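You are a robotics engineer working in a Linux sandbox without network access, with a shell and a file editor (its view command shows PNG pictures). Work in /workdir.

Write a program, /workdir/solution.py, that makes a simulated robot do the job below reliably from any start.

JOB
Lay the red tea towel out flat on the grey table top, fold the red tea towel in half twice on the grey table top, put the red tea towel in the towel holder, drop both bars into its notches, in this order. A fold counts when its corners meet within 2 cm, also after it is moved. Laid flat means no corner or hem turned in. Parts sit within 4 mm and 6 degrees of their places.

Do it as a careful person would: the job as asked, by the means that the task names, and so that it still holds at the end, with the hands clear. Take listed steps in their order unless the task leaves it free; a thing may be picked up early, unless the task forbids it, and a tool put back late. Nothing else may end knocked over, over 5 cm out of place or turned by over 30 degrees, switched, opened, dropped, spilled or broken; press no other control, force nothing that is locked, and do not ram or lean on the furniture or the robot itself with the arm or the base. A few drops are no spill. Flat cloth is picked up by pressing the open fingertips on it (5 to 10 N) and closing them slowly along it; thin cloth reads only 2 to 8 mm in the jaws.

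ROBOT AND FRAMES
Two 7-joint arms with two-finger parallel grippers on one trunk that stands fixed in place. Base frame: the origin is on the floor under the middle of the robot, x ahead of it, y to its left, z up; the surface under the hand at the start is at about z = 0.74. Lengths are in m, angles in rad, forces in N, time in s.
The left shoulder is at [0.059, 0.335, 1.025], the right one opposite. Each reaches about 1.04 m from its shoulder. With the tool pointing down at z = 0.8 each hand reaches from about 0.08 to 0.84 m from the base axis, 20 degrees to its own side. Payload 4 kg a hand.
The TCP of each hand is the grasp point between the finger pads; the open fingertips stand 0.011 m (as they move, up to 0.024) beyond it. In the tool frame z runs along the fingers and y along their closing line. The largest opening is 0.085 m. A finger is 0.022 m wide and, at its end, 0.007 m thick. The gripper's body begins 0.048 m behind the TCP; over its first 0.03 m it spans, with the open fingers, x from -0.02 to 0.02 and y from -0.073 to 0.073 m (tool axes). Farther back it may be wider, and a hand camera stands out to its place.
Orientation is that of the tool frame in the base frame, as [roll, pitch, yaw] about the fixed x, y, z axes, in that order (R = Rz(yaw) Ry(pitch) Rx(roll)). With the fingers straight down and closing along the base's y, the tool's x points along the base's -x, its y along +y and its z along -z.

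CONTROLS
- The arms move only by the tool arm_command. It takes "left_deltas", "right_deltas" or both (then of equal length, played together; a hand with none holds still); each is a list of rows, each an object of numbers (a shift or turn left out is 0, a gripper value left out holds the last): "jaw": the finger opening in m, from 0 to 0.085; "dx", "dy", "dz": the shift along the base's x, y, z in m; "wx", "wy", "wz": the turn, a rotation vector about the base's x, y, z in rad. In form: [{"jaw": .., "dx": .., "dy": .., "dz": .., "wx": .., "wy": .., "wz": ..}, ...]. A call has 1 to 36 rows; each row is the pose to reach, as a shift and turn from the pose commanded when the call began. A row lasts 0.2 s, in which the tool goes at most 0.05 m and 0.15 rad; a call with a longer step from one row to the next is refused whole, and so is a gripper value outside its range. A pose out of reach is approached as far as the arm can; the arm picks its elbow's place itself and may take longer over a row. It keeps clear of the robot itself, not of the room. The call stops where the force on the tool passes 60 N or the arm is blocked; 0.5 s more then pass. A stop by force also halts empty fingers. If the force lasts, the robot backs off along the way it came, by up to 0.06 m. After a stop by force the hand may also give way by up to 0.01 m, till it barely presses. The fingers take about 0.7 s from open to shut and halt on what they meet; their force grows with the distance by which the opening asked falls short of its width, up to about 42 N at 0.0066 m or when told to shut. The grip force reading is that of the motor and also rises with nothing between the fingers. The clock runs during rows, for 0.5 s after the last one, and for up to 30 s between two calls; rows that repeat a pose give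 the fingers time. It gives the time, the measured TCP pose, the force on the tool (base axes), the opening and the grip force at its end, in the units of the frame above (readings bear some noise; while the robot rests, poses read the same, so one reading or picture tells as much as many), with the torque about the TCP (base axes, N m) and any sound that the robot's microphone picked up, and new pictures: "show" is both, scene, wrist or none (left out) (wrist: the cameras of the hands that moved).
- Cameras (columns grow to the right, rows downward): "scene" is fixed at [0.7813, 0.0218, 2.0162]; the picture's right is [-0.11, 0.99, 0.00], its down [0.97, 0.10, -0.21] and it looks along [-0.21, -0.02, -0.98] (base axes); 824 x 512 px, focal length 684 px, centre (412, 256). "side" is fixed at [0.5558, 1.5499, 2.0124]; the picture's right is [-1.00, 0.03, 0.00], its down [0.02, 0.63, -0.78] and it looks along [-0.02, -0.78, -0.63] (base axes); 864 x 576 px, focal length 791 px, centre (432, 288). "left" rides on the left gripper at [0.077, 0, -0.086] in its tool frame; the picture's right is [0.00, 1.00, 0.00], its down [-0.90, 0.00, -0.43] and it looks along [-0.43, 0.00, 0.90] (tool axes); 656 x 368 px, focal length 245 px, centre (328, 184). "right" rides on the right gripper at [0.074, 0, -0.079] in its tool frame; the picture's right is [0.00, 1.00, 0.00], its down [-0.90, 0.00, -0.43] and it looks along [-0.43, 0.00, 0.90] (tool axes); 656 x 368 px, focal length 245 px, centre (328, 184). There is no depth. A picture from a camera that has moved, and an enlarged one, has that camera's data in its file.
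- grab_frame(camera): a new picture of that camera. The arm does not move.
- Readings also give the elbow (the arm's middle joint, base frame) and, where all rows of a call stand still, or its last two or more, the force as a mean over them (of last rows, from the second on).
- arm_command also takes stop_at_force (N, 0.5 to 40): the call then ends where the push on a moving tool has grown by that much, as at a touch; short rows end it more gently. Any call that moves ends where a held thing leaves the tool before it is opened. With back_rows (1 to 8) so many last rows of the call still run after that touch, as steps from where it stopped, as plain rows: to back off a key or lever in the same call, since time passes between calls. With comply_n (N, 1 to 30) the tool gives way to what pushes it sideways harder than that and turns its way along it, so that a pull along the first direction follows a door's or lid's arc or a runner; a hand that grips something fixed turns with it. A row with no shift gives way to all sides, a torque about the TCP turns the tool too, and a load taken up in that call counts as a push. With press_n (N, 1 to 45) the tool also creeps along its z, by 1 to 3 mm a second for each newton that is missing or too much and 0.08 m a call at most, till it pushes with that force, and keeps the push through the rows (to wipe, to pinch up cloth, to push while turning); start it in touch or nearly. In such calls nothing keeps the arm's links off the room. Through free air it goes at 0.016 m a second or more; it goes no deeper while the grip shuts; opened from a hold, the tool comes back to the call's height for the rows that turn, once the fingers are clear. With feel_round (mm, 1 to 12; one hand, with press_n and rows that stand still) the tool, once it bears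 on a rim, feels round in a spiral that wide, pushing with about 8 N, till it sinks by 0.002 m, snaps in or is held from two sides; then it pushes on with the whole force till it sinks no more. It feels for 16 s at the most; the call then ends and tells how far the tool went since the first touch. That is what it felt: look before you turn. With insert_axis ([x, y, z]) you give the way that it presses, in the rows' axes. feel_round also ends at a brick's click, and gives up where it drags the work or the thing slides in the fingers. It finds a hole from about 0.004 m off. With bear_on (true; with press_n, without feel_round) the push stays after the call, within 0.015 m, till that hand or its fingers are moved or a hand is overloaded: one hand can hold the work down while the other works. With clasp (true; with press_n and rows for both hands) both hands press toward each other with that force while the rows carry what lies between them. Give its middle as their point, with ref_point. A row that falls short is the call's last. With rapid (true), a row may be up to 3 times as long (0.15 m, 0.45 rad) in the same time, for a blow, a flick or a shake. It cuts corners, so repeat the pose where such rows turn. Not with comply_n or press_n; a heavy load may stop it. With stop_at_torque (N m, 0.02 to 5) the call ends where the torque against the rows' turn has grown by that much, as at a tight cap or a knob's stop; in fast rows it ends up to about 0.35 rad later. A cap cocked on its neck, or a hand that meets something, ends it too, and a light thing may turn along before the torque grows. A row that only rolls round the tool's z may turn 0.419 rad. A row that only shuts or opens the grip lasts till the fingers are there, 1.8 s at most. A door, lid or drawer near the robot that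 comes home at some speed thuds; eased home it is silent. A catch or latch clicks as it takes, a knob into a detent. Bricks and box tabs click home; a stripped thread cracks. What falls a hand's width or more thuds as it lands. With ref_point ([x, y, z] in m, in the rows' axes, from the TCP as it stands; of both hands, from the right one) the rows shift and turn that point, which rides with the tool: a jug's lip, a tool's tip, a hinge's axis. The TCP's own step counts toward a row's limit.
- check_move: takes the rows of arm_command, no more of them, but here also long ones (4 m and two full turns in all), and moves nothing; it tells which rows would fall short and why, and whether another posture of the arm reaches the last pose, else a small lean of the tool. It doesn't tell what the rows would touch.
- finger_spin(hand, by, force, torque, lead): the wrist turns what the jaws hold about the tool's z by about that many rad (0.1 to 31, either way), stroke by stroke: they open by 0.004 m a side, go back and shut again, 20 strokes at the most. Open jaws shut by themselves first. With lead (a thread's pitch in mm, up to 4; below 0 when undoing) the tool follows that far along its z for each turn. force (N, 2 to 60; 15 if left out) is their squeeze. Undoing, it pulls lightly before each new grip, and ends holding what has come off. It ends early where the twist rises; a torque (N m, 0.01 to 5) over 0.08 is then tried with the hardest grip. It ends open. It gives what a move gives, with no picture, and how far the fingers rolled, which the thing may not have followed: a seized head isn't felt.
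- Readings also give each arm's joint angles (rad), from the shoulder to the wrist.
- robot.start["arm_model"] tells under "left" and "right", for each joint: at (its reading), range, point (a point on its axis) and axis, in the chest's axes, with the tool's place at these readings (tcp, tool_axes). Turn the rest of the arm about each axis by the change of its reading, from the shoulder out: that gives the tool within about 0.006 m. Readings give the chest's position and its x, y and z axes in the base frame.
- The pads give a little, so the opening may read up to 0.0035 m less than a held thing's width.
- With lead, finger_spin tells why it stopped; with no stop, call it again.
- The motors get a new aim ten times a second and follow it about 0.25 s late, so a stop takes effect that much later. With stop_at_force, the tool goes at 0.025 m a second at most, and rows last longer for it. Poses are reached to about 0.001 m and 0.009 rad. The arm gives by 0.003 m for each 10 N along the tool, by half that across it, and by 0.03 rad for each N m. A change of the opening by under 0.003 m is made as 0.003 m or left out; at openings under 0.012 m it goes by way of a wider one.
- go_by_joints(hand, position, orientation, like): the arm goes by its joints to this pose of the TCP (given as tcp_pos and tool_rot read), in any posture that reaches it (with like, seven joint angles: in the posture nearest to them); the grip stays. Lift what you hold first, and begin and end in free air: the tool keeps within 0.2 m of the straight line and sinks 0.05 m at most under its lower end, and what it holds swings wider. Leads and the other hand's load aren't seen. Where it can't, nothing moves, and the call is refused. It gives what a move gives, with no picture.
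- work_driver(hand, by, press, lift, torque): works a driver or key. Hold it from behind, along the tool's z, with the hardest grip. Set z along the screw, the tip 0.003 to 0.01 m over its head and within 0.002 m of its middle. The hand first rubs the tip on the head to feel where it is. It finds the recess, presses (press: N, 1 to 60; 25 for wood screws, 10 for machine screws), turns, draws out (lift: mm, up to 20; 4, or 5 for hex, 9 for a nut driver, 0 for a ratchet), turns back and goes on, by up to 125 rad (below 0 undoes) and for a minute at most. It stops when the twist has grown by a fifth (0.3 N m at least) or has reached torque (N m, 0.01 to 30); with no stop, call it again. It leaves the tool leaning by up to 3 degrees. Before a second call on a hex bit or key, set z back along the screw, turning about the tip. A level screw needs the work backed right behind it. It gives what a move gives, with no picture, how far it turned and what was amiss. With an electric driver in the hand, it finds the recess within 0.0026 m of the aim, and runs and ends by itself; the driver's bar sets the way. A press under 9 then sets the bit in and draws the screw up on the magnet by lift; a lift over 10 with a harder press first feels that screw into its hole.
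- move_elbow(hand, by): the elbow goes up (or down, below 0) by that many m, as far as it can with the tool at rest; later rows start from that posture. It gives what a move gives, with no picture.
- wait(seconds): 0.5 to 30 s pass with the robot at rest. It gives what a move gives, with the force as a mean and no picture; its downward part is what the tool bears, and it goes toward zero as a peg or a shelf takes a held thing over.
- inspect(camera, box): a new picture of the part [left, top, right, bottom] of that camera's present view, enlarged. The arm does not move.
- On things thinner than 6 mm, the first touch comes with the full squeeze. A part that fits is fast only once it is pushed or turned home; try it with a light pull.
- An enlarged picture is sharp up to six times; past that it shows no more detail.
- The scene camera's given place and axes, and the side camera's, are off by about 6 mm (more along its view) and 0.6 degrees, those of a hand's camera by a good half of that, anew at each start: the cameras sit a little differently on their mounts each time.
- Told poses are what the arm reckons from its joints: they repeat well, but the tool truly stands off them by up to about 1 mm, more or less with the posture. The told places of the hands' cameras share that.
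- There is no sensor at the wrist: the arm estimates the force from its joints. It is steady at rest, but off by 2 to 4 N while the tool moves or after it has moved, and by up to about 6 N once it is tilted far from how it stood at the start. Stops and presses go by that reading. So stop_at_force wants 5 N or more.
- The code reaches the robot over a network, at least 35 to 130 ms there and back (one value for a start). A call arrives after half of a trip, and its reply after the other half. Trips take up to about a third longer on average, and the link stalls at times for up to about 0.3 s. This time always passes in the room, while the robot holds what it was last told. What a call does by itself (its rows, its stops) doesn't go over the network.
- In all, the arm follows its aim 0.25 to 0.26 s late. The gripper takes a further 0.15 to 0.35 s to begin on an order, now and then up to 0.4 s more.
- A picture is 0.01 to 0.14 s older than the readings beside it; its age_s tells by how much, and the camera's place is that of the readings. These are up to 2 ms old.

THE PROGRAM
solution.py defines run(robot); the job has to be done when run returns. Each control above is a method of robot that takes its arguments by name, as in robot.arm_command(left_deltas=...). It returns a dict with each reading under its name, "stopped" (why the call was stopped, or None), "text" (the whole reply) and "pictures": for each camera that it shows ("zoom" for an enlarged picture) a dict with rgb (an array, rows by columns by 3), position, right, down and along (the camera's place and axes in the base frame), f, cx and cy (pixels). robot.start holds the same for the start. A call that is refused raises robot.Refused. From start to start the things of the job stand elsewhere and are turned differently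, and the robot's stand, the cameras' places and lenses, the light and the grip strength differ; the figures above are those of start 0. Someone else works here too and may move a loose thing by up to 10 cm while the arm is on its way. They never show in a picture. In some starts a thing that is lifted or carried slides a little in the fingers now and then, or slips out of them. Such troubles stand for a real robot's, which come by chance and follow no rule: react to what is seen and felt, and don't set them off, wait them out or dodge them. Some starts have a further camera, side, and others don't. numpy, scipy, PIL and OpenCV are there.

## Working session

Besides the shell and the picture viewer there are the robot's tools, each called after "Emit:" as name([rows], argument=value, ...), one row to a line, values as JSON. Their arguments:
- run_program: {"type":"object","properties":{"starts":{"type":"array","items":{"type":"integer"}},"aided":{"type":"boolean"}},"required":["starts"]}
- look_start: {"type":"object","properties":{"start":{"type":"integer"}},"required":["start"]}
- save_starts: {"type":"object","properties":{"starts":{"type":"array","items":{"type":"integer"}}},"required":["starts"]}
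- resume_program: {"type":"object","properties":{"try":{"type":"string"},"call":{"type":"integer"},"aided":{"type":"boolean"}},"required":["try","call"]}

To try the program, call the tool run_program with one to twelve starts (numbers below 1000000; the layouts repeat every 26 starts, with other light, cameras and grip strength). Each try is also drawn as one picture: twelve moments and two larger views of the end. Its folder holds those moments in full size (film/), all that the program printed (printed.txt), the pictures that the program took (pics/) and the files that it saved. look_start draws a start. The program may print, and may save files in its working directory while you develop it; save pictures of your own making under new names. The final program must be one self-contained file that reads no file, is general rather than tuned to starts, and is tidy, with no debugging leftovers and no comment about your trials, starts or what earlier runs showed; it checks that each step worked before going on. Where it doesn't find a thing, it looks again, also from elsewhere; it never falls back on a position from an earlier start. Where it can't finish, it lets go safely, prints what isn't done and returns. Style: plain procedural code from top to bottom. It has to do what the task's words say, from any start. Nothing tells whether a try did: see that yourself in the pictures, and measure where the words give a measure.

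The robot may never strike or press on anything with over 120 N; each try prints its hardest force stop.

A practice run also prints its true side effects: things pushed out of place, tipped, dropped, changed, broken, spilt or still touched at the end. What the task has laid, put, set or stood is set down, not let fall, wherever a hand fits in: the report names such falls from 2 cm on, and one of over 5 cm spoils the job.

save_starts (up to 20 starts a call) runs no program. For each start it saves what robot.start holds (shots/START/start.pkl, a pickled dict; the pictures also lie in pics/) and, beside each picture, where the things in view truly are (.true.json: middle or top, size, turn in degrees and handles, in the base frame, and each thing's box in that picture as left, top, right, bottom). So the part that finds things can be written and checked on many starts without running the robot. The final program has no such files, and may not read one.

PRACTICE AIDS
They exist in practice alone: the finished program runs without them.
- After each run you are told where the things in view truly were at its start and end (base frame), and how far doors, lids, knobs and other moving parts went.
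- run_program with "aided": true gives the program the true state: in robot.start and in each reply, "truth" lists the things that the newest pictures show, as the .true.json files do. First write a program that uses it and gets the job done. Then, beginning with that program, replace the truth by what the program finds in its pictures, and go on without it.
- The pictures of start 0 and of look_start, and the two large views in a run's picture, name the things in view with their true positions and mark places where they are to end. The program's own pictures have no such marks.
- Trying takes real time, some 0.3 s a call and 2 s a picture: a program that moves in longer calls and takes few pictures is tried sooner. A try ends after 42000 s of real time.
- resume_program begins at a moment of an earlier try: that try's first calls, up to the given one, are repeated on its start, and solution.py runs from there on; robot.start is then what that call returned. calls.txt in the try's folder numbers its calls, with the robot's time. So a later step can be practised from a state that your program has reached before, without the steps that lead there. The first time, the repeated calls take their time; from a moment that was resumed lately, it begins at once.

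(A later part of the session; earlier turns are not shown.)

```bash
cd /workdir; cat fold.py; cat exp.py; cat solution.py
```

```text
# ---------------------------------------------------------------- folding

def pinch_ridge(spots, yaws, leans, gap):
    """Presses both fingertips of each hand on the cloth and shuts them evenly, so that a ridge rises at its spot."""
    goals = {}
    for hand, xy in spots.items():
        lean = reach_lean(hand, at(xy, 0.0), leans[hand], way=along(yaws[hand]), most=0.5)
        if lean is None:
            raise Retry("out of reach")
        low = 0.008 - finger_short(gap) + 0.011 * math.sin(norm(lean))
        goals[hand] = [{"tip": at(xy, 0.06), "yaw": yaws[hand], "lean": lean, "jaw": gap}, {"tip": at(xy, 0.02)}, {"tip": at(xy, low)}]
    move(goals, speed=0.18)
    play({h: [{**S[h], "jaw": gap * k} for k in [1.0] * 6 + list(np.linspace(1, 0, 8)[1:]) + [0.0]] for h in spots}, press_n=8)
    for h in spots: jaws(h, "shut")
    st("shut")
    return min(width(hand) for hand in spots)


def first_fold(box):
    """Lifts the flat towel by its long middle line, so that it hangs doubled, and draws it in over the table's edge."""
    middle, way = box["middle"], box["way"]
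    for inset, gap in ((0.016, 0.054), (0.022, 0.04), (0.016, 0.046)):
        spots = {h: edge_middle(box, SIDE[h] * way, box["length"] / 2) - SIDE[h] * way * inset for h in HANDS}
        yaws = {h: pick_yaw(h, at(spots[h], 0.0), across(way), near=side_yaw(h)) for h in HANDS}
        if pinch_ridge(spots, yaws, dict.fromkeys(HANDS, (0.0, 0.0)), gap) > FIRM:
            break
        log("weak ridge")
        let_go(jaw=gap)
    else:
        raise Retry("the towel's middle cannot be pinched")
    span = norm(S["left"]["tip"] - S["right"]["tip"])
    hang = pair(middle[0], 0.21, span - 0.006)
    for hand in HANDS:
        hang[hand]["yaw"] = side_yaw(hand)
    move(hang, speed=0.15); st("hang")
    check_hold(*HANDS)
    span = pull_taut(span + 0.02, 0.006); st("taut"); log("span", span)
    draw_in(span - P["ease"], SHORT / 2, S["table"]["front"] + SHORT / 2 - 0.01)
    let_go(jaw=0.03)


def second_fold(box):
    """Lifts the doubled towel by its short middle line till it hangs, and lays it down toward the holder."""
    middle, way, table = box["middle"], box["way"], S["table"]
    outer = "left" if table["middle"] > -0.03 else "right"
    inner, out = OTHER[outer], -across(way)
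    spots = {h: edge_middle(box, side, box["breadth"] / 2) - side * P["in2"] for h, side in ((outer, out), (inner, -out))}
    log("spots", spots[inner], spots[outer])
    yaws = {outer: heading(out) + math.pi, inner: heading(out) + math.pi - SIDE[inner] * math.pi}
    leans = {outer: -out * P["tilt0"], inner: out * 0.0}
    move({h: {"tip": at(spots[h] + SIDE[h] * way * aside, 0.1), "yaw": yaws[h], "lean": leans[h], "jaw": P["gap2"]} for h, aside in ((inner, 0.0), (outer, 0.2))})
    S["swing"][outer] = P["swing"]
    for hand in HANDS:
        set_elbow(hand, [S[hand]])
    if P["tilt0"]:
        pinch_ridge(spots, yaws, leans, P["gap2"])
    else:
        pinch_ridge({inner: spots[inner]}, yaws, leans, P["gap2"])
        move({inner: [{"tip": at(spots[inner], 0.012)}, {"tip": at(spots[inner], 0.015), "lean": -SIDE[inner] * way * P["twist0"]}]}, speed=0.05); st("lifted")
        pinch_ridge({outer: spots[outer]}, yaws, leans, P["gapo"])
    if P["snaps"]: jz(inner, "shut")
    start, span = (spots["left"] + spots["right"]) / 2, norm(spots["left"] - spots["right"]) + P["taut"]
    end = np.array([max(start[0], min(S["holder"][0] - 0.03, 0.58)), np.clip(-0.05 if outer == "left" else -0.22, table["middle"] - 0.23, table["middle"] - 0.04)])
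    aside = start[0] - end[0]
    points = [(at(start, height), 0.0) for height in (0.07, 0.17, 0.26)]
    points += [(at(end + [aside * part, y], height), ahead * P["ahead"]) for part, y, height, ahead in
               ((0.6, 0.34, 0.26, 1.0), (0.5, 0.25, 0.2, 1.0), (0.3, 0.13, 0.11, 0.7), (0.0, 0.02, 0.025, 0.0), (0.0, 0.0, 0.012, 0.0))]
    legs = [{h: {"tip": point + [(span if h == outer else -span) / 2, 0.0, 0.0], "yaw": yaws[h] - heading(out), "lean": (0.0, ahead - SIDE[h] * P['twist'])}
             for h in HANDS} for point, ahead in points]
    for part in (legs[:1], legs[1:4], legs[4:]):
        move(together(*part), speed=0.15); st("fold2"); log("gaps", gaps())
        if P["snaps"]: jz(inner, "fold2")
        check_hold(*HANDS)
    move({h: [{"jaw": 0.03}, {}, {}, {}, {"tip": at(S[h]["tip"], 0.055)}, {"tip": at(S[h]["tip"][:2] + [0.0, SIDE[h] * 0.25 * (h == outer)], 0.12)}] for h in HANDS})
    S["swing"][outer] = 0.0
    move({h: {"tip": at([table["front"] + 0.05, y], 0.2), "yaw": math.pi, "lean": (0.0, 0.0)} for h, y in (("left", max(end[1], -0.1) + 0.42), ("right", end[1] - 0.2 * (outer == "right")))})
    return end + [0.0, LONG / 4], np.array([0.0, -1.0])


def see_stack(middle, way, base=0.0):
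    """Looks at the twice folded towel from above; gives the rectangle that fits it."""
    for _ in range(3):
        pic = look({"right": {**over("right", middle, heading(way) + 1.5 * math.pi, 0.32, 0.2), "jaw": 0.085}})["right"]
        view = cloth_view([pic], middle - 0.3, middle + 0.3, base + 0.008)
        if view is None:
            break
        show("stack", view, pics=[pic]); log("gaps", gaps())
        if view["free"].all() and norm(view["middle"] - middle) < 0.04:
            return outline_box(view, way)
        middle = view["middle"]
    raise Retry("the towel is not where it was")


def trail(hold, course, end, down):
    """Points (xy, course) on which to lead the towel, like a trailer, until it lies straight along down behind end."""
    axle, path = hold - 0.17 * along(course), []
    while (end - hold) @ along(down) > 0 and len(path) < 250:
        wish = down - math.atan((axle - end) @ across(along(down)) / 0.12)
        hold = hold + 0.005 * along(course + np.clip(2.5 * wrap(wish - course), -0.9, 0.9))
        course += wrap(heading(hold - axle) - course)
        axle = hold - 0.17 * along(course)
        path.append((hold, course))
    return path[::-6][::-1]


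def into_holder(box):
    """Takes the folded towel by the middle of its fold and leads it over the holder's side wall, its open end trailing."""
    way, holder = box["way"], S["holder"]
    down = holder[2] - math.pi / 2
    if not pinch({"right": (box["middle"] + way * box["length"] / 2, -way, P["cdepth"], heading(way) + 1.5 * math.pi)}):
        raise Retry("the folded towel is not firmly held")
    end = holder[:2] + along(down) * (LONG / 4 - 0.035)
    path = trail(S["right"]["tip"][:2], heading(way), end, down)
    goals = []
    for i, (xy, course) in enumerate(path):
        height = min(0.03 * (i + 1.5), np.interp(norm(end - xy), [0.0, 0.03, 0.12, 0.2], [0.024, 0.035, 0.065, P["carry"]]))
        goals.append({"tip": at(xy, height), "yaw": course + 1.5 * math.pi, "lean": (0.0, 0.0)})
    cuts = [0, len(goals) - 12, len(goals) - 7, len(goals)]
    for a, b in zip(cuts, cuts[1:]):
        move({"right": goals[a:b]}, speed=0.12); st("carry"); log("gaps", gaps())
        if P["snaps"]: zoom("scene", S["right"]["tip"] + [0, 0.1, -0.04], 0.22, "carry")
        check_hold("right")
    let_go(["right"], jaw=0.03)
def hem_x(view,y):
    o=view['outline']; p=o[np.abs(o[:,1]-y)<0.012]; return float(np.median(p[p[:,0]<view['middle'][0],0]))
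def scoop(jobs,push=7,rows=8):
    goals,paths={},{}
    for h,(edge,depth,outer,lean) in jobs.items():
        gap=depth+outer; xy=edge+[depth-gap/2,0]
        goals[h]=[{'tip':at(xy,0.05),'yaw':side_yaw(h),'lean':(lean(gap),0),'jaw':gap},{'tip':at(xy,0.018)},{'tip':at(xy,0.007-finger_short(gap))}]
        paths[h]=[{'jaw':gap*k,'shift':np.array([gap*(1-k)/2,0,0]),'lean':np.array([lean(gap*k),0])} for k in [1.0]*5+list(np.linspace(1,0,rows)[1:])+[0.0]]
    move(goals,speed=0.18)
    play({h:[{**S[h],'jaw':r['jaw'],'lean':r['lean'],'tip':S[h]['tip']+r['shift']} for r in p] for h,p in paths.items()},press_n=push)
    st('shut')
def rise_of(r): return lambda g: math.asin(min(0.3,r/(g+0.007)))
def lift_look(hands,tag,height=0.06):
    for h in hands: keep(tag+'shut'+h[0],note(S['robot'].inspect(camera=h,box=[188,120,468,277]))['pictures']['zoom']['rgb'])
    r=move({h:{'tip':at(S[h]['tip'],height)} for h in hands},speed=0.15,show='wrist'); st('lift')
    for h in hands: keep(tag+h[0],r['pictures'][h]['rgb'])
def saved_view(folder):
    import glob
    pics,_=pickle.load(open(sorted(glob.glob(f'/workdir/runs/{folder}/v*_measure.pkl'))[-1],'rb')); return zone_view(pics,0.004)
def jz(h,tag): keep(tag,note(S['robot'].inspect(camera=h,box=[258,150,398,229]))['pictures']['zoom']['rgb'])
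def tryit(f,*a,**k):
    try: return f(*a,**k)
    except Retry as e: log('RETRY',str(e)[:70])
def fold2_pose(box,gap,in_in=0.018,in_out=0.022,li=0.2,lo=0.15):
    middle,way=box['middle'],box['way']; outer='left' if S['table']['middle']>-0.03 else 'right'; inner,out=OTHER[outer],-across(way)
    spots={outer:middle+out*(box['breadth']/2-in_out),inner:middle-out*(box['breadth']/2-in_in)}
    yaws={outer:heading(out)+math.pi,inner:heading(out)+math.pi-SIDE[inner]*math.pi}; leans={outer:-out*lo,inner:out*li}
    move({h:[{"tip":at(spots[h]+SIDE[h]*way*0.09,0.08),"yaw":yaws[h],"lean":leans[h],"jaw":gap},{'tip':at(spots[h],0.05)},{'tip':at(spots[h],0.02)},{'tip':at(spots[h],0.008-finger_short(gap)+0.011*math.sin(norm(leans[h])))}] for h in HANDS})
    return spots,inner,outer
BOX13=dict(middle=np.array([.456,.19]),way=np.array([0,1.]),length=.494,breadth=.1785)
def ridge(spots,gaps_,push,leans=None,rows=8,tag='r'):
    yaws={'left':math.pi,'right':2*math.pi}; leans=leans or dict(left=0,right=0)
    move({h:[{'tip':at(spots[h],0.05),'yaw':yaws[h],'lean':(leans[h],0),'jaw':gaps_[h]},{'tip':at(spots[h],0.02)},{'tip':at(spots[h],0.008-finger_short(gaps_[h])+0.011*abs(leans[h]))}] for h in spots})
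    play({h:[{**S[h],'jaw':gaps_[h]*k} for k in [1.0]*6+list(np.linspace(1,0,rows)[1:])+[0.0]] for h in spots},press_n=push); st('shut')
    if 'right' in spots: jz('right',tag)
def next_variant():
    q=open('/workdir/queue.txt').read().strip().split('\n'); open('/workdir/queue.txt','w').write('\n'.join(q[1:])+'\n')
    log('VARIANT',q[0]); P.update(eval('dict('+q[0]+')'))
def hang_test(box):
    middle, way, table = box["middle"], box["way"], S["table"]
    outer = "left" if table["middle"] > -0.03 else "right"
    inner, out = OTHER[outer], -across(way)
    spots = {h: edge_middle(box, side, box["breadth"] / 2) - side * P["in2"] for h, side in ((outer, out), (inner, -out))}
    log("spots", spots[inner], spots[outer])
    yaws = {outer: heading(out) + math.pi, inner: heading(out) + math.pi - SIDE[inner] * math.pi}
    leans = {outer: -out * P["tilt0"], inner: out * 0.0}
    move({h: {"tip": at(spots[h] + SIDE[h] * way * aside, 0.1), "yaw": yaws[h], "lean": leans[h], "jaw": P["gap2"]} for h, aside in ((inner, 0.0), (outer, 0.2))})
    S["swing"][outer] = P["swing"]
    for hand in HANDS: set_elbow(hand, [S[hand]])
    gap=P['gap2']; goals={}
    for hand, xy in spots.items():
        low = 0.008 - finger_short(gap) + 0.011 * math.sin(norm(leans[hand]))
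        goals[hand] = [{"tip": at(xy, 0.06)}, {"tip": at(xy, 0.02)}, {"tip": at(xy, low)}]
    move(goals, speed=0.18)
    ks=list(np.linspace(1,0,P['rows'])[1:]); n=len(ks)//2
    play({h: [{**S[h], "jaw": gap * k} for k in [1.0] * 6 + ks[:n]] for h in spots}, press_n=P['push2']); jw(inner,'half')
    play({h: [{**S[h], "jaw": gap * k} for k in ks[n:] + [0.0]] for h in spots}, press_n=P['push2']); jw(inner,'shut'); st('shut')
    if P['crush']:
        move({h:{'tip':S[h]['tip']+[0,0,0.003]} for h in HANDS},hold=2); st('_eased')
        move({h:[{'jaw':0.012},{},{'jaw':0.0},{},{}] for h in HANDS}); st('crushed'); jw(inner,'crushed')
    start, span = (spots["left"] + spots["right"]) / 2, norm(spots["left"] - spots["right"])
    end = np.array([max(start[0], min(S["holder"][0] - 0.03, 0.58)), np.clip(-0.05 if outer == "left" else -0.22, table["middle"] - 0.23, table["middle"] - 0.04)])
    aside = start[0] - end[0]; top=P['top']
    points = [(at(start, height), 0.0) for height in (0.07, 0.17, top)]
    points += [(at(end + [aside * part, y], height), ahead) for part, y, height, ahead in
               ((0.6, 0.34, top, P['ahead']), (0.5, 0.25, top-0.06, P['ahead']), (0.3, 0.13, 0.1, 0.7*P['ahead']+0.3*P['last']), (0.0, 0.04, 0.025, P['last']), (0.0, 0.02, 0.014, P['last']))]
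    legs = [{h: {"tip": point + [(span if h == outer else -span) / 2, 0.0, 0.0], "yaw": yaws[h] - heading(out), "lean": (0.0, ahead - SIDE[h] * P['twist'])}
             for h in HANDS} for point, ahead in points]
    for part in (legs[:1], legs[1:4], legs[4:]):
        move(together(*part), speed=0.15); st("fold2"); log("gaps", gaps()); jw(inner,'f2')
    move({h: [{"jaw": 0.03}, {}, {}, {}, {"tip": S[h]["tip"]-0.05*tool_axes(S[h]['yaw'],S[h]['lean'])[:,2]}, {"tip": at(S[h]["tip"][:2] + [0.0, SIDE[h] * 0.25 * (h == outer)], 0.12),'lean':(0,0)}] for h in HANDS})
    S["swing"][outer] = 0.0; st('free'); log('gaps',gaps())
    move({h: {"tip": at([table["front"] + 0.05, y], 0.2), "yaw": math.pi, "lean": (0.0, 0.0)} for h, y in (("left", max(end[1], -0.1) + 0.42), ("right", end[1] - 0.2 * (outer == "right")))})
    box=see_stack(end + [0.0, LONG / 4], np.array([0.0, -1.0])); st('stack')
    corner=box['middle']-box['way']*box['length']/2-across(box['way'])*box['breadth']/2
    side_look(corner)
def side_look(corner):
    axes=tool_axes(math.pi*0.75,(0.0,0.0))
    for yaw,lean in ((2*math.pi-0.7,(0.0,0.0)),):
        axes=tool_axes(yaw,lean); ray=axes@unit([-1.0,0,1.0]); tip=at(corner,0)+ray*0.15/ray[2]-axes@CAMERA
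        pic=look({'left':{'tip':tip,'yaw':yaw,'lean':lean,'jaw':0.085}})['left']
        z=enlarged('left',pic,[at(corner+[a,b],0.0) for a in (-.05,.05) for b in (-.05,.05)]); keep('corner',z['rgb']); dump('corner',z)
def jw(h,tag): keep(tag,note(S['robot'].inspect(camera=h,box=[218,126,438,250]))['pictures']['zoom']['rgb'])
def door(box):
    middle, way, table = box["middle"], box["way"], S["table"]
    out = -across(way)
    hand = "left" if middle[1] > 0 else "right"
    ends = [edge_middle(box, s*way, box["length"]/2) - s*way*0.016 for s in (-1,1)]
    ends = [p + out*edge_from(box['view'],p,out,0.01) for p in ends]
    log('ends',*ends)
    by = heading(out)
    move({OTHER[hand]: {'tip':at([table['front'], middle[1]-SIDE[hand]*0.55],0.25),'yaw':math.pi,'lean':(0,0)}})
    pinch({hand:(ends[0],-out,P['regrip'],1.5*math.pi+by)}); jw(hand,'regrip')
    a=S[hand]['tip'][:2]; b=ends[1]+(a-ends[0]); c=(a+b)/2; R=norm(b-a)/2
    legs=[]
    for f in np.linspace(0,1,9)[1:-1]:
        s,k=math.sin(f*math.pi),math.cos(f*math.pi)
        legs.append({'tip':at(c-way*R*k*(1-0.12*s)-out*P['aside']*s,0.01+P['high']*s),'yaw':by+1.5*math.pi-f*math.pi,'lean':(0,0)})
    legs+=[{'tip':at(b-out*0.025,0.035),'yaw':by+0.5*math.pi},{'tip':at(b+out*P['past'],0.014)}]
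    move({hand:legs[:4]},speed=0.15); st('door'); zoom('scene',at(middle,0.05),0.3,'door')
    move({hand:legs[4:]},speed=0.15); st('door'); jw(hand,'landed'); check_hold(hand)
    let_go([hand],jaw=0.03)
    pic=look({'left':{**over('left',b-way*0.1-out*0.07,1.5*math.pi+by,0.3,0.2),'jaw':0.085}})['left']
    view=cloth_view([pic],middle-0.3,middle+0.35,0.008); show('rough',view,pics=[pic]); st('rough')
    return ends[1],view
def rehang(box,end,view):
    way,table=box['way'],S['table']; out=-across(way); by=heading(out)
    p=end-out*0.05; end=p+out*edge_from(view,p,out,0.01)
    p=end-way*0.12-out*0.03; p=p-way*(edge_from(view,p,-way,0.01)-P['cin']); c=p+out*edge_from(view,p,out,0.01)
    log('pair',end,'C',c)
    pinch({'left':(end,-out,P['pair'],by+1.5*math.pi),'right':(c,-out,P['cgrip'],by+0.5*math.pi)}); jw('left','pair'); jw('right','C')
    span=norm(S['left']['tip']-S['right']['tip']); y=table['middle']-0.08
    hang=pair(box['middle'][0],0.21,span-0.004,y)
    for h in HANDS: hang[h].update(yaw=side_yaw(OTHER[h]))
    move(hang,speed=0.15,hold=2); st('hang'); log('gaps',gaps()); snap('left','hang'); snap('right','hang'); check_hold(*HANDS)
    x=table['front']+SHORT/2+0.04
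    draw_in(span-0.004,SHORT/2,x,0.012,y); log('gaps',gaps())
    let_go(jaw=0.03)
    move({'left':park('left',y+0.1)})
    return see_stack(np.array([x-0.07,y]),np.array([0,-1.]))
for f in ('core','find','cloth','fold','bars','main','dev','exp'): exec(open(f'/workdir/{f}.py').read())
def run(robot):
    restore(robot,'030_start13'); P.update(regrip=0.022,pair=0.024,cgrip=0.03,cin=0.025,aside=0.06,high=0.17,past=-0.003); next_variant()
    try:
        box=outline_box(saved_view('030_start13'),[0,1.])
        rehang(box,*door(box)); st('stack')
    except (Trouble,Retry) as why: log('TROUBLE',why)
```

```bash
cd /workdir; cat cloth.py
```

```text
# ---------------------------------------------------------------- handling cloth

def finger_short(jaw):
    """How far the open fingertips stay behind the place of the shut ones."""
    return 0.013 * (jaw / 0.085) ** 2.3


def level_lean(hand, xy, yaw):
    """A lean about the closing line that reaches xy, so that both fingertips meet the table together."""
    return reach_lean(hand, at(xy, 0.0), way=along(yaw), most=0.5)


def level_yaw(hand, xy, closing, **choice):
    """The yaw for a pinch along closing, turned as little as the reach asks."""
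    for by in sorted(np.arange(-1.5, 1.51, 0.1), key=abs):
        yaw = pick_yaw(hand, at(xy, 0.0), along(heading(closing) + by), **choice)
        if level_lean(hand, xy, yaw) is not None:
            return yaw
    return pick_yaw(hand, at(xy, 0.0), across(xy - SHOULDER[hand][:2]), **choice)


def side_yaw(hand):
    """The yaw at which the hand's camera stands toward the other hand."""
    return math.pi - SIDE[hand] * math.pi / 2


def zone_view(pics, height=0.002):
    table = S["table"]
    return cloth_view(pics, np.array([table["near"] - 0.03, table["middle"] - 0.42]), np.array([table["far"], table["left"] + 0.03]), height)


def survey_pictures(x=None):
    """Looks at the free part of the table with both hands' cameras."""
    table = S["table"]
    x = table["front"] + 0.13 if x is None else x
    return list(look({h: {**over(h, np.array([x, table["middle"] + SIDE[h] * 0.16]), side_yaw(h), 0.47), "jaw": 0.085} for h in HANDS}).values())


def survey():
    pics = survey_pictures()
    view = zone_view(pics)
    show("survey", view, find_tips(view) if view else (), pics=pics); st("survey")
    return view and {**view, "pics": pics}


def close_look(aims):
    """Looks closely at a tip with each hand, (tip, yaw) for each, and gives the tips as seen from there."""
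    pics = look({h: {**over(h, t["point"] + 0.02 * t["inward"], yaw, 0.225, 0.24), "jaw": 0.07} for h, (t, yaw) in aims.items()})
    found = {}
    for hand, (tip, _) in aims.items():
        view = cloth_view([pics[hand]], tip["point"] - 0.14, tip["point"] + 0.14)
        tips = find_tips(view) if view else []
        show("close" + hand[0], view, tips, pics=[pics[hand]])
        tips = [t for t in tips if norm(t["point"] - tip["point"]) < 0.035 and t["inward"] @ tip["inward"] > 0.5]
        if tips:
            found[hand] = min(tips, key=lambda t: norm(t["point"] - tip["point"]))
        elif view is not None and np.min(np.linalg.norm(view["outline"][view["free"]] - tip["point"], axis=1), initial=1.0) < 0.012:
            found[hand] = tip
        else:
            raise Retry("the towel is not where it was")
    return found


def find_mount(pics, xy):
    """The shift and turn of a hand's camera at which its pictures of the spread towel round xy agree best."""
    x, y = np.meshgrid(*(np.arange(c - 0.18, c + 0.18, 0.003) for c in xy), indexing="ij")
    grid = np.stack([x, y, np.full_like(x, TOP + 0.002)], -1)
    doubt, fix = np.array([0.004, 0.004, 0.012, 0.006, 0.006, 0.006]), np.zeros(6)

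    def misfit(fix, blur, shown=None):
        rgb, seen = map(np.array, zip(*(sample(remounted(pic, fix * doubt), grid) for pic in pics)))
        shown = ndimage.binary_erosion(seen, np.ones((1, 4 * blur + 1, 4 * blur + 1))) if shown is None else shown
        red = ndimage.gaussian_filter(np.log((rgb[..., 0] + 6) / (rgb[..., 1] + 6)), (0, blur, blur))
        return (red - (red * shown).sum(0) / np.maximum(shown.sum(0), 1))[shown], shown

    for blur in (4, 4, 4, 3, 3, 2, 2, 1, 1, 1, 1):
        error, shown = misfit(fix, blur)
        slopes = np.array([(misfit(fix + 0.1 * step, blur, shown)[0] - error) / 0.1 for step in np.eye(6)])
        weighted = slopes / (error.var() + error ** 2) / (60 * blur ** 2)
        fix = fix - np.linalg.solve(weighted @ slopes.T + np.eye(6), weighted @ error + fix)
    log("mount", (fix * doubt).round(4).tolist(), float(error.std()))
    return fix * doubt if np.abs(fix).max() < 4 else np.zeros(6)


def calibrate(view):
    """Finds how the hands' cameras sit on their mounts, from pictures of the spread towel at several yaws and heights."""
    spots = {h: view["middle"] + [0.0, SIDE[h] * 0.16] for h in HANDS}
    shots = [look({h: over(h, spots[h], side_yaw(h) + SIDE[h] * by, height, 0.2) for h in HANDS})
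             for by, height in ((0.0, 0.26), (math.pi / 2, 0.3), (math.pi, 0.26), (math.pi, 0.44), (math.pi / 2, 0.44))]
    pickle.dump((shots, view["pics"], spots), open("calib.pkl", "wb"))
    S["mount"] = {h: find_mount([shot[h] for shot in shots] + [pic], spots[h]) for h, pic in zip(HANDS, view["pics"])}
    S["calibrated"] = True


def edge_from(view, origin, way, band=0.03):
    """How far the outline lies from origin along way."""
    line = view["outline"] - origin
    far = line @ way
    far = far[(np.abs(line @ across(way)) < band) & (far > 0)]
    return float(np.median(far)) if len(far) else 0.0


def outline_box(view, way):
    """The rectangle that fits the outline, its length about along way, and how far the outline falls short of it or spills over it."""
    angle = math.radians(cv2.minAreaRect(view["outline"].astype(np.float32))[2])
    way, middle = along(heading(way) + wrap(angle - heading(way), math.pi / 2)), view["middle"]
    for _ in range(3):
        ahead, behind = (edge_from(view, middle, s * way, 0.06) for s in (1, -1))
        length, middle = ahead + behind, middle + way * (ahead - behind) / 2
        cuts = [middle + s * way * 0.33 * length for s in (1, -1)]
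        sides = np.array([[edge_from(view, cut, s * across(way), 0.12 * length) for s in (1, -1)] for cut in cuts])
        cuts = [cut + across(way) * (left - right) / 2 for cut, (left, right) in zip(cuts, sides)]
        middle, way, breadth = np.mean(cuts, 0), unit(cuts[0] - cuts[1]), sides.sum() / 2
    own = (view["outline"] - middle) @ np.array([way, across(way)]).T
    out = np.max(np.abs(own) - [length / 2, breadth / 2], axis=1)
    blunt = [np.min(np.linalg.norm(own - [u * length / 2, v * breadth / 2], axis=1)) for u in (-1, 1) for v in (-1, 1)]
    box = {"view": view, "middle": middle, "way": way, "length": length, "breadth": breadth, "short": max(-out.min(), 0.7 * max(blunt)), "spill": out.max()}
    log("box", middle, round(math.degrees(heading(way)), 1), *(round(float(box[k]), 4) for k in ("length", "breadth", "short", "spill")), np.array(blunt), np.ptp(own, axis=0), "free", float(view["free"].mean()))
    return box


def edge_middle(box, way, reach):
    """The middle of the edge that lies about so far from the rectangle's middle along way."""
    view, point = box["view"], box["middle"] + way * (reach - 0.035)
    left, right = (edge_from(view, point, s * across(way), 0.015) for s in (1, -1))
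    point = point + across(way) * (left - right) / 2
    return point + way * edge_from(view, point, way, 0.02)


def measure(view, height):
    """Looks at both ends of the spread towel from close above; gives the rectangle that fits it."""
    box = outline_box(view, [0.0, 1.0])
    by = heading(box["way"]) - math.pi / 2
    pics = look({h: over(h, box["middle"] + SIDE[h] * box["way"] * 0.2, side_yaw(h) + by, 0.27, 0.2) for h in HANDS})
    pics = view["pics"] + list(pics.values())
    view = zone_view(pics, height)
    if view is None:
        raise Retry("the towel is not where it was")
    show("measure", view, pics=pics); log("gaps", gaps())
    return outline_box(view, box["way"])


def pinch(jobs, push=7, outer=-0.012, leans=None):
    """Presses open fingers down, the outer one so far inside the cloth's edge, and shuts them. A job is (edge, inward, depth, yaw)."""
    goals, paths = {}, {}
    for hand, (edge, inward, depth, yaw) in jobs.items():
        gap = depth - outer
        closing = across(along(yaw)) * np.sign(across(along(yaw)) @ inward)
        xy = edge + inward * depth - closing * gap / 2
        lean = reach_lean(hand, at(xy, 0.0), leans[hand] if leans else (0.0, 0.0), way=along(yaw), most=0.5)
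        lean = reach_lean(hand, at(xy, 0.0)) if lean is None else lean
        if lean is None:
            raise Retry("out of reach")
        low = 0.007 - finger_short(gap) + 0.011 * math.sin(norm(lean))
        goals[hand] = [{"tip": at(xy, 0.06), "yaw": yaw, "lean": lean, "jaw": gap}, {"tip": at(xy, 0.018)}, {"tip": at(xy, low)}]
        paths[hand] = [{"jaw": gap * k, "shift": np.r_[closing * gap * (1 - k) / 2, 0.0]} for k in [1.0] * 5 + list(np.linspace(1, 0, 8)[1:]) + [0.0]]
    move(goals, speed=0.18)
    play({h: [{**S[h], "jaw": row["jaw"], "tip": S[h]["tip"] + row["shift"]} for row in path] for h, path in paths.items()}, press_n=push)
    for h in jobs: jaws(h, "shut")
    st("shut")
    return all(width(hand) > FIRM for hand in jobs)


def check_hold(*hands):
    for hand in hands:
        if not holds(hand):
            raise Retry("the %s hand is empty" % hand)


def let_go(hands=HANDS, jaw=0.04):
    """Opens the hands where they are and lifts them clear."""
    move({h: [{"jaw": jaw}, {}, {}, {}, {"tip": at(S[h]["tip"], max(0.1, S[h]["tip"][2] - TOP))}] for h in hands})


def put_down():
    """Draws whatever cloth still hangs from the hands well onto the table, and lets go."""
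    hands = [h for h in HANDS if holds(h) and S[h]["tip"][2] > TOP + 0.05]
    if len(hands) == 1:
        hand, table = hands[0], S["table"]
        move({OTHER[hand]: [{"jaw": 0.04}, {"tip": S[OTHER[hand]]["tip"] + [0.0, -SIDE[hand] * 0.1, 0.08]}, park(OTHER[hand], table["middle"])]})
        move({hand: [{"tip": at([table["front"] + x, table["middle"]], z), "lean": (0.0, 0.0)} for x, z in ((0.1, 0.55), (0.2, 0.2), (0.3, 0.04))]})
    elif hands:
        shift = at([S["table"]["front"] + 0.25, S["table"]["middle"]], 0.04) - (S["left"]["tip"] + S["right"]["tip"]) / 2
        move({h: [{"tip": S[h]["tip"] + shift * [0.5, 1.0, 0.0]}, {"tip": S[h]["tip"] + shift}] for h in HANDS})
    let_go()


def pull_taut(most, speed=0.025):
    """Draws the hands apart along y until the cloth pulls; gives the span."""
    span = abs(S["left"]["tip"][1] - S["right"]["tip"][1])
    if most > span:
        move({h: {"tip": S[h]["tip"] + [0.0, SIDE[h] * (most - span) / 2, 0.0]} for h in HANDS}, speed=speed, stop_at_force=5)
    check_hold(*HANDS)
    return norm(tip_of("left") - tip_of("right"))


def pair(x, height, span, y=None, **more):
    """Goals for two hands that hold a line along y."""
    y = S["table"]["middle"] if y is None else y
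    return {h: {"tip": at([x, y + SIDE[h] * span / 2], height), **more} for h in HANDS}


def together(*pairs):
    return {h: [p[h] for p in pairs] for h in HANDS}


def tip_yaw(hand, tip):
    """The yaw that pinches a tip so that the cloth will face the other hand at yaw pi, and how far reach turns it aside."""
    middle = heading(at(tip["point"], 0.0) - SHOULDER[hand]) + math.pi
    for by in sorted(np.arange(-3.1, 3.11, 0.1), key=abs):
        yaw = middle + wrap(heading(tip["inward"]) - SIDE[hand] * math.pi / 2 + by - middle)
        if abs(yaw - middle) < math.pi - 0.25 and level_lean(hand, tip["point"], yaw) is not None:
            return yaw, abs(by)
    return middle, math.pi


def take_tip(hand, tip):
    """Pinches a tip of the towel along its middle line."""
    for depth in (0.04, 0.046, 0.052):
        tip = close_look({hand: (tip, tip_yaw(hand, tip)[0])})[hand]
        if pinch({hand: (tip["point"], tip["inward"], depth, tip_yaw(hand, tip)[0])}):
            return
        log("weak tip")
        let_go([hand])
    raise Retry("a tip of the towel cannot be pinched")


def park(hand, y):
    """The goal where a hand waits while the other one works round y."""
    y = SIDE[hand] * max(SIDE[hand] * y + 0.33, 0.1)
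    return {"tip": at([S["table"]["front"] + 0.02, y], 0.25), "lean": (0.0, 0.0), "yaw": math.pi}


def draw_in(span, length, end, low=0.01, y=None):
    """Lets the held cloth hang beyond the table's near edge and draws it in over that edge, until the hands are at x = end."""
    near = S["table"]["near"]
    legs = [pair(x, z, span, y) for x, z in ((near - 0.04, length + 0.04), (near - 0.04, max(0.08, length - 0.13)), (near + 0.04, 0.065),
                                               (near + 0.13, max(low, 0.028)), (end - 0.01, max(low, 0.016)), (end, low))]
    for leg in legs:
        for hand in HANDS:
            leg[hand]["lean"] = (0.0, 0.0)
    move(together(*legs[:2]), speed=0.2); st("over")
    check_hold(*HANDS)
    move(together(*legs[2:]), speed=0.17)
    check_hold(*HANDS); st("laid")


def take_lowest(holder):
    """Hangs the towel from one hand, draws it in over the table's edge and takes its free end with the other hand."""
    near, middle = S["table"]["near"], S["table"]["middle"]
    taker, side = OTHER[holder], SIDE[holder]
    y = np.clip(0.0, middle - 0.15, middle + 0.15)
    move({holder: [{"tip": at(S[holder]["tip"], 0.2), "lean": (0.0, 0.0)}, {"tip": at([near + 0.12, y], 0.6), "yaw": side_yaw(holder)}],
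          taker: park(taker, y)})
    check_hold(holder); st("hang")
    move({holder: [{"tip": at([max(near - 0.07, 0.19), y], height)} for height in (0.6, 0.4)]}, speed=0.2); st("over")
    spot = np.array([near + 0.12, y + side * 0.03])
    reply = move({holder: [{"tip": at([near + 0.1, y + side * 0.03], 0.3)}, {"tip": at([near + 0.43, y + side * 0.15], 0.3)}, {}],
                  taker: [{}, {"yaw": side_yaw(holder), "jaw": 0.06}, over(taker, spot, side_yaw(holder), 0.307)]}, speed=0.2, show="wrist")
    check_hold(holder); st("strip")
    view = zone_view([reply["pictures"][taker]])
    tips = find_tips(view) if view else []
    show("strip", view, tips, pics=[reply["pictures"][taker]])
    if not tips:
        raise Retry("no free end")
    take_tip(taker, max(tips, key=lambda t: norm(t["point"] - S[holder]["tip"][:2]) + 0.04 * t["clean"]))


def stretch(lifter, height, slack, most):
    """Raises both hands with the cloth between them and pulls it taut; gives the span."""
    hang = pair(S["table"]["near"] + 0.08, height, slack, lean=(0.0, 0.0), yaw=math.pi)
    move({lifter: [{"tip": at(S[lifter]["tip"], 0.08)}, hang[lifter]], OTHER[lifter]: [{}, hang[OTHER[lifter]]]})
    return pull_taut(most) - 0.007


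def lay_diagonal(lifter):
    """Lays the towel down doubled along the line between the hands. Gives the hand at which the upper layer's long hem ends."""
    table = S["table"]
    span = stretch(lifter, 0.33, 0.4, 0.6)
    log("diagonal span", span); st("taut")
    end = max(table["near"] + 0.33, 0.62)
    draw_in(span, 0.29, end, 0.045, table["middle"] + 0.015)
    if span < 0.5:
        return None
    pics = [grab(hand) for hand in HANDS]
    view = zone_view(pics)
    spots = [np.array([end - x, table["middle"] + 0.015 + y]) for x in (0.06, 0.1) for y in (-0.1, -0.05, 0.0, 0.05, 0.1)]
    twist = sum(weave_match(view, spot, [0.0, 1.0]) for spot in spots) if view else 0j
    show("twist", view, marks=spots, pics=pics); log("twist", twist)
    return "left" if twist.imag < 0 else "right"


def hand_over(hand):
    """Sets one hand's end of the towel down and lifts that hand."""
    move({hand: {"tip": at(S[hand]["tip"][:2] - [0.0, SIDE[hand] * 0.025], 0.014)}}, speed=0.1)
    let_go([hand])


def take_peak(hand):
    """Takes the corner of the upper layer that lies on this hand's side; False if no flat corner is there."""
    held = S[OTHER[hand]]["tip"][:2]
    spot = held + [-0.26, SIDE[hand] * 0.39]
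    yaw = side_yaw(OTHER[hand])
    pic = look({hand: {**over(hand, spot, yaw, 0.357), "jaw": 0.07}})[hand]
    view = zone_view([pic])
    tips = find_tips(view) if view else []
    show("peak", view, tips, pics=[pic])
    tips = [t for t in tips if norm(t["point"] - spot) < 0.1 and t["angle"] < 2.0 and t["weave"] > 0.3]
    if tips:
        take_tip(hand, max(tips, key=lambda t: norm(t["point"] - held)))
    return bool(tips)


def open_out(view, tips):
    """Finds a diagonal by letting the towel hang, goes on from there to a long hem, and lays the towel down from that."""
    def merit(choice):
        hand, tip = choice
        return (0.5 * tip["clean"] + tip["plain"] - tip["bulk"] + 4 * norm(tip["point"] - view["middle"]) + 1.5 * tip["point"][0]
                - 0.7 * tip_yaw(hand, tip)[1] - norm(tip["point"] - SHOULDER[hand][:2]))

    holder, tip = max(((h, t) for h in HANDS for t in tips), key=merit)
    move({OTHER[holder]: park(OTHER[holder], tip["point"][1])})
    take_tip(holder, tip)
    for _ in range(3):
        take_lowest(holder)
        keeper = lay_diagonal(OTHER[holder])
        holder = keeper or OTHER[holder]
        hand_over(OTHER[holder])
        if keeper and take_peak(OTHER[holder]):
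            span = stretch(OTHER[holder], 0.39, 0.38, LONG)
            log("hem span", span); st("taut")
            draw_in(span, SHORT, S["table"]["front"] + SHORT - 0.015, 0.014)
            break
    let_go()


def long_hems(view, tips):
    """The pairs of corners, the left one first, that a straight long hem joins."""
    pairs = []
    for a, b in zip(tips, tips[1:] + tips[:1]):
        a, b = sorted((a, b), key=lambda t: -t["point"][1])
        way = unit(a["point"] - b["point"])
        hem = np.linspace(a["point"], b["point"], 12)
        straight = all(np.min(np.linalg.norm(view["outline"] - p, axis=1)) < 0.045 for p in hem)
        square = all(1.2 < t["angle"] < 2.05 and t["weave"] > 0.3 for t in (a, b))
        if straight and square and way[1] > 0.75 and LONG - 0.06 < norm(a["point"] - b["point"]) < LONG + 0.025:
            pairs.append((a, b))
    return pairs


def lay_from_hem(ends, deeper):
    """Takes a long hem by its corners, lets the towel hang from it, and draws it in over the table's edge."""
    way = unit(ends[0]["point"] - ends[1]["point"])
    inward = across(way) * np.sign(across(way) @ ends[0]["inward"])
    yaws = {h: side_yaw(h) + heading(way) - math.pi / 2 for h in HANDS}
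    tips = close_look({h: (t, yaws[h]) for h, t in zip(HANDS, ends)})
    if not pinch({h: (t["point"] - SIDE[h] * 0.014 * way, inward, 0.033 + deeper, yaws[h]) for h, t in tips.items()}):
        let_go()
        return False
    span = norm(S["left"]["tip"] - S["right"]["tip"])
    hang = pair(S["table"]["near"] + 0.08, SHORT + 0.04, span - 0.004)
    for hand in HANDS:
        hang[hand].update(yaw=side_yaw(hand), lean=(0.0, 0.0))
    move(together({h: {"tip": at(S[h]["tip"], 0.06)} for h in HANDS}, hang))
    check_hold(*HANDS)
    st("slack")
    span = pull_taut(span + 0.02, 0.006); st("taut"); log("span", span)
    draw_in(span - P["ease"], SHORT, S["table"]["front"] + SHORT - 0.02, 0.008)
    if inward[0] > 0:
        move({h: [{"jaw": 0.04, "tip": S[h]["tip"] + [0.018, 0.0, 0.0]}, {}, {}, {}, {"tip": S[h]["tip"] + [0.055, 0.0, 0.0]}] for h in HANDS}, speed=0.08)
    let_go()
    return True


def is_flat(box):
    return box["length"] > LONG - 0.016 and box["breadth"] > SHORT + 0.003 and box["short"] < 0.012 and box["spill"] < 0.012


def lay_flat():
    """Works on the towel until it lies flat with its long hems along y; gives the rectangle that fits it."""
    lays = misses = 0
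    for _ in range(P["tries"]):
        try:
            view = survey()
            if view is None:
                raise Trouble("the towel is not found")
            spread = view["area"] / (LONG * SHORT)
            log("spread", spread)
            if spread > 0.8 and not S["calibrated"]:
                calibrate(view)
                continue
            if spread > 0.92 and lays >= 2 and is_flat(box := measure(view, 0.002)):
                return box
            tips = find_tips(view)
            hems = long_hems(view, tips)
            log("hems", [(a["point"].round(3).tolist(), b["point"].round(3).tolist()) for a, b in hems])
            if hems and misses < 3 and lays < (5 if spread > 0.8 else 1):
                laid = lay_from_hem(min(hems, key=lambda e: e[0]["point"][0] + e[1]["point"][0]), 0.004 * misses)
                lays, misses = (lays + 1, 0) if laid else (lays, misses + 1)
            else:
                lays = misses = 0
                open_out(view, tips)
        except Retry as why:
            log("again:", why)
            lays = 0
            put_down()
    raise Trouble("the towel does not lie flat")
```

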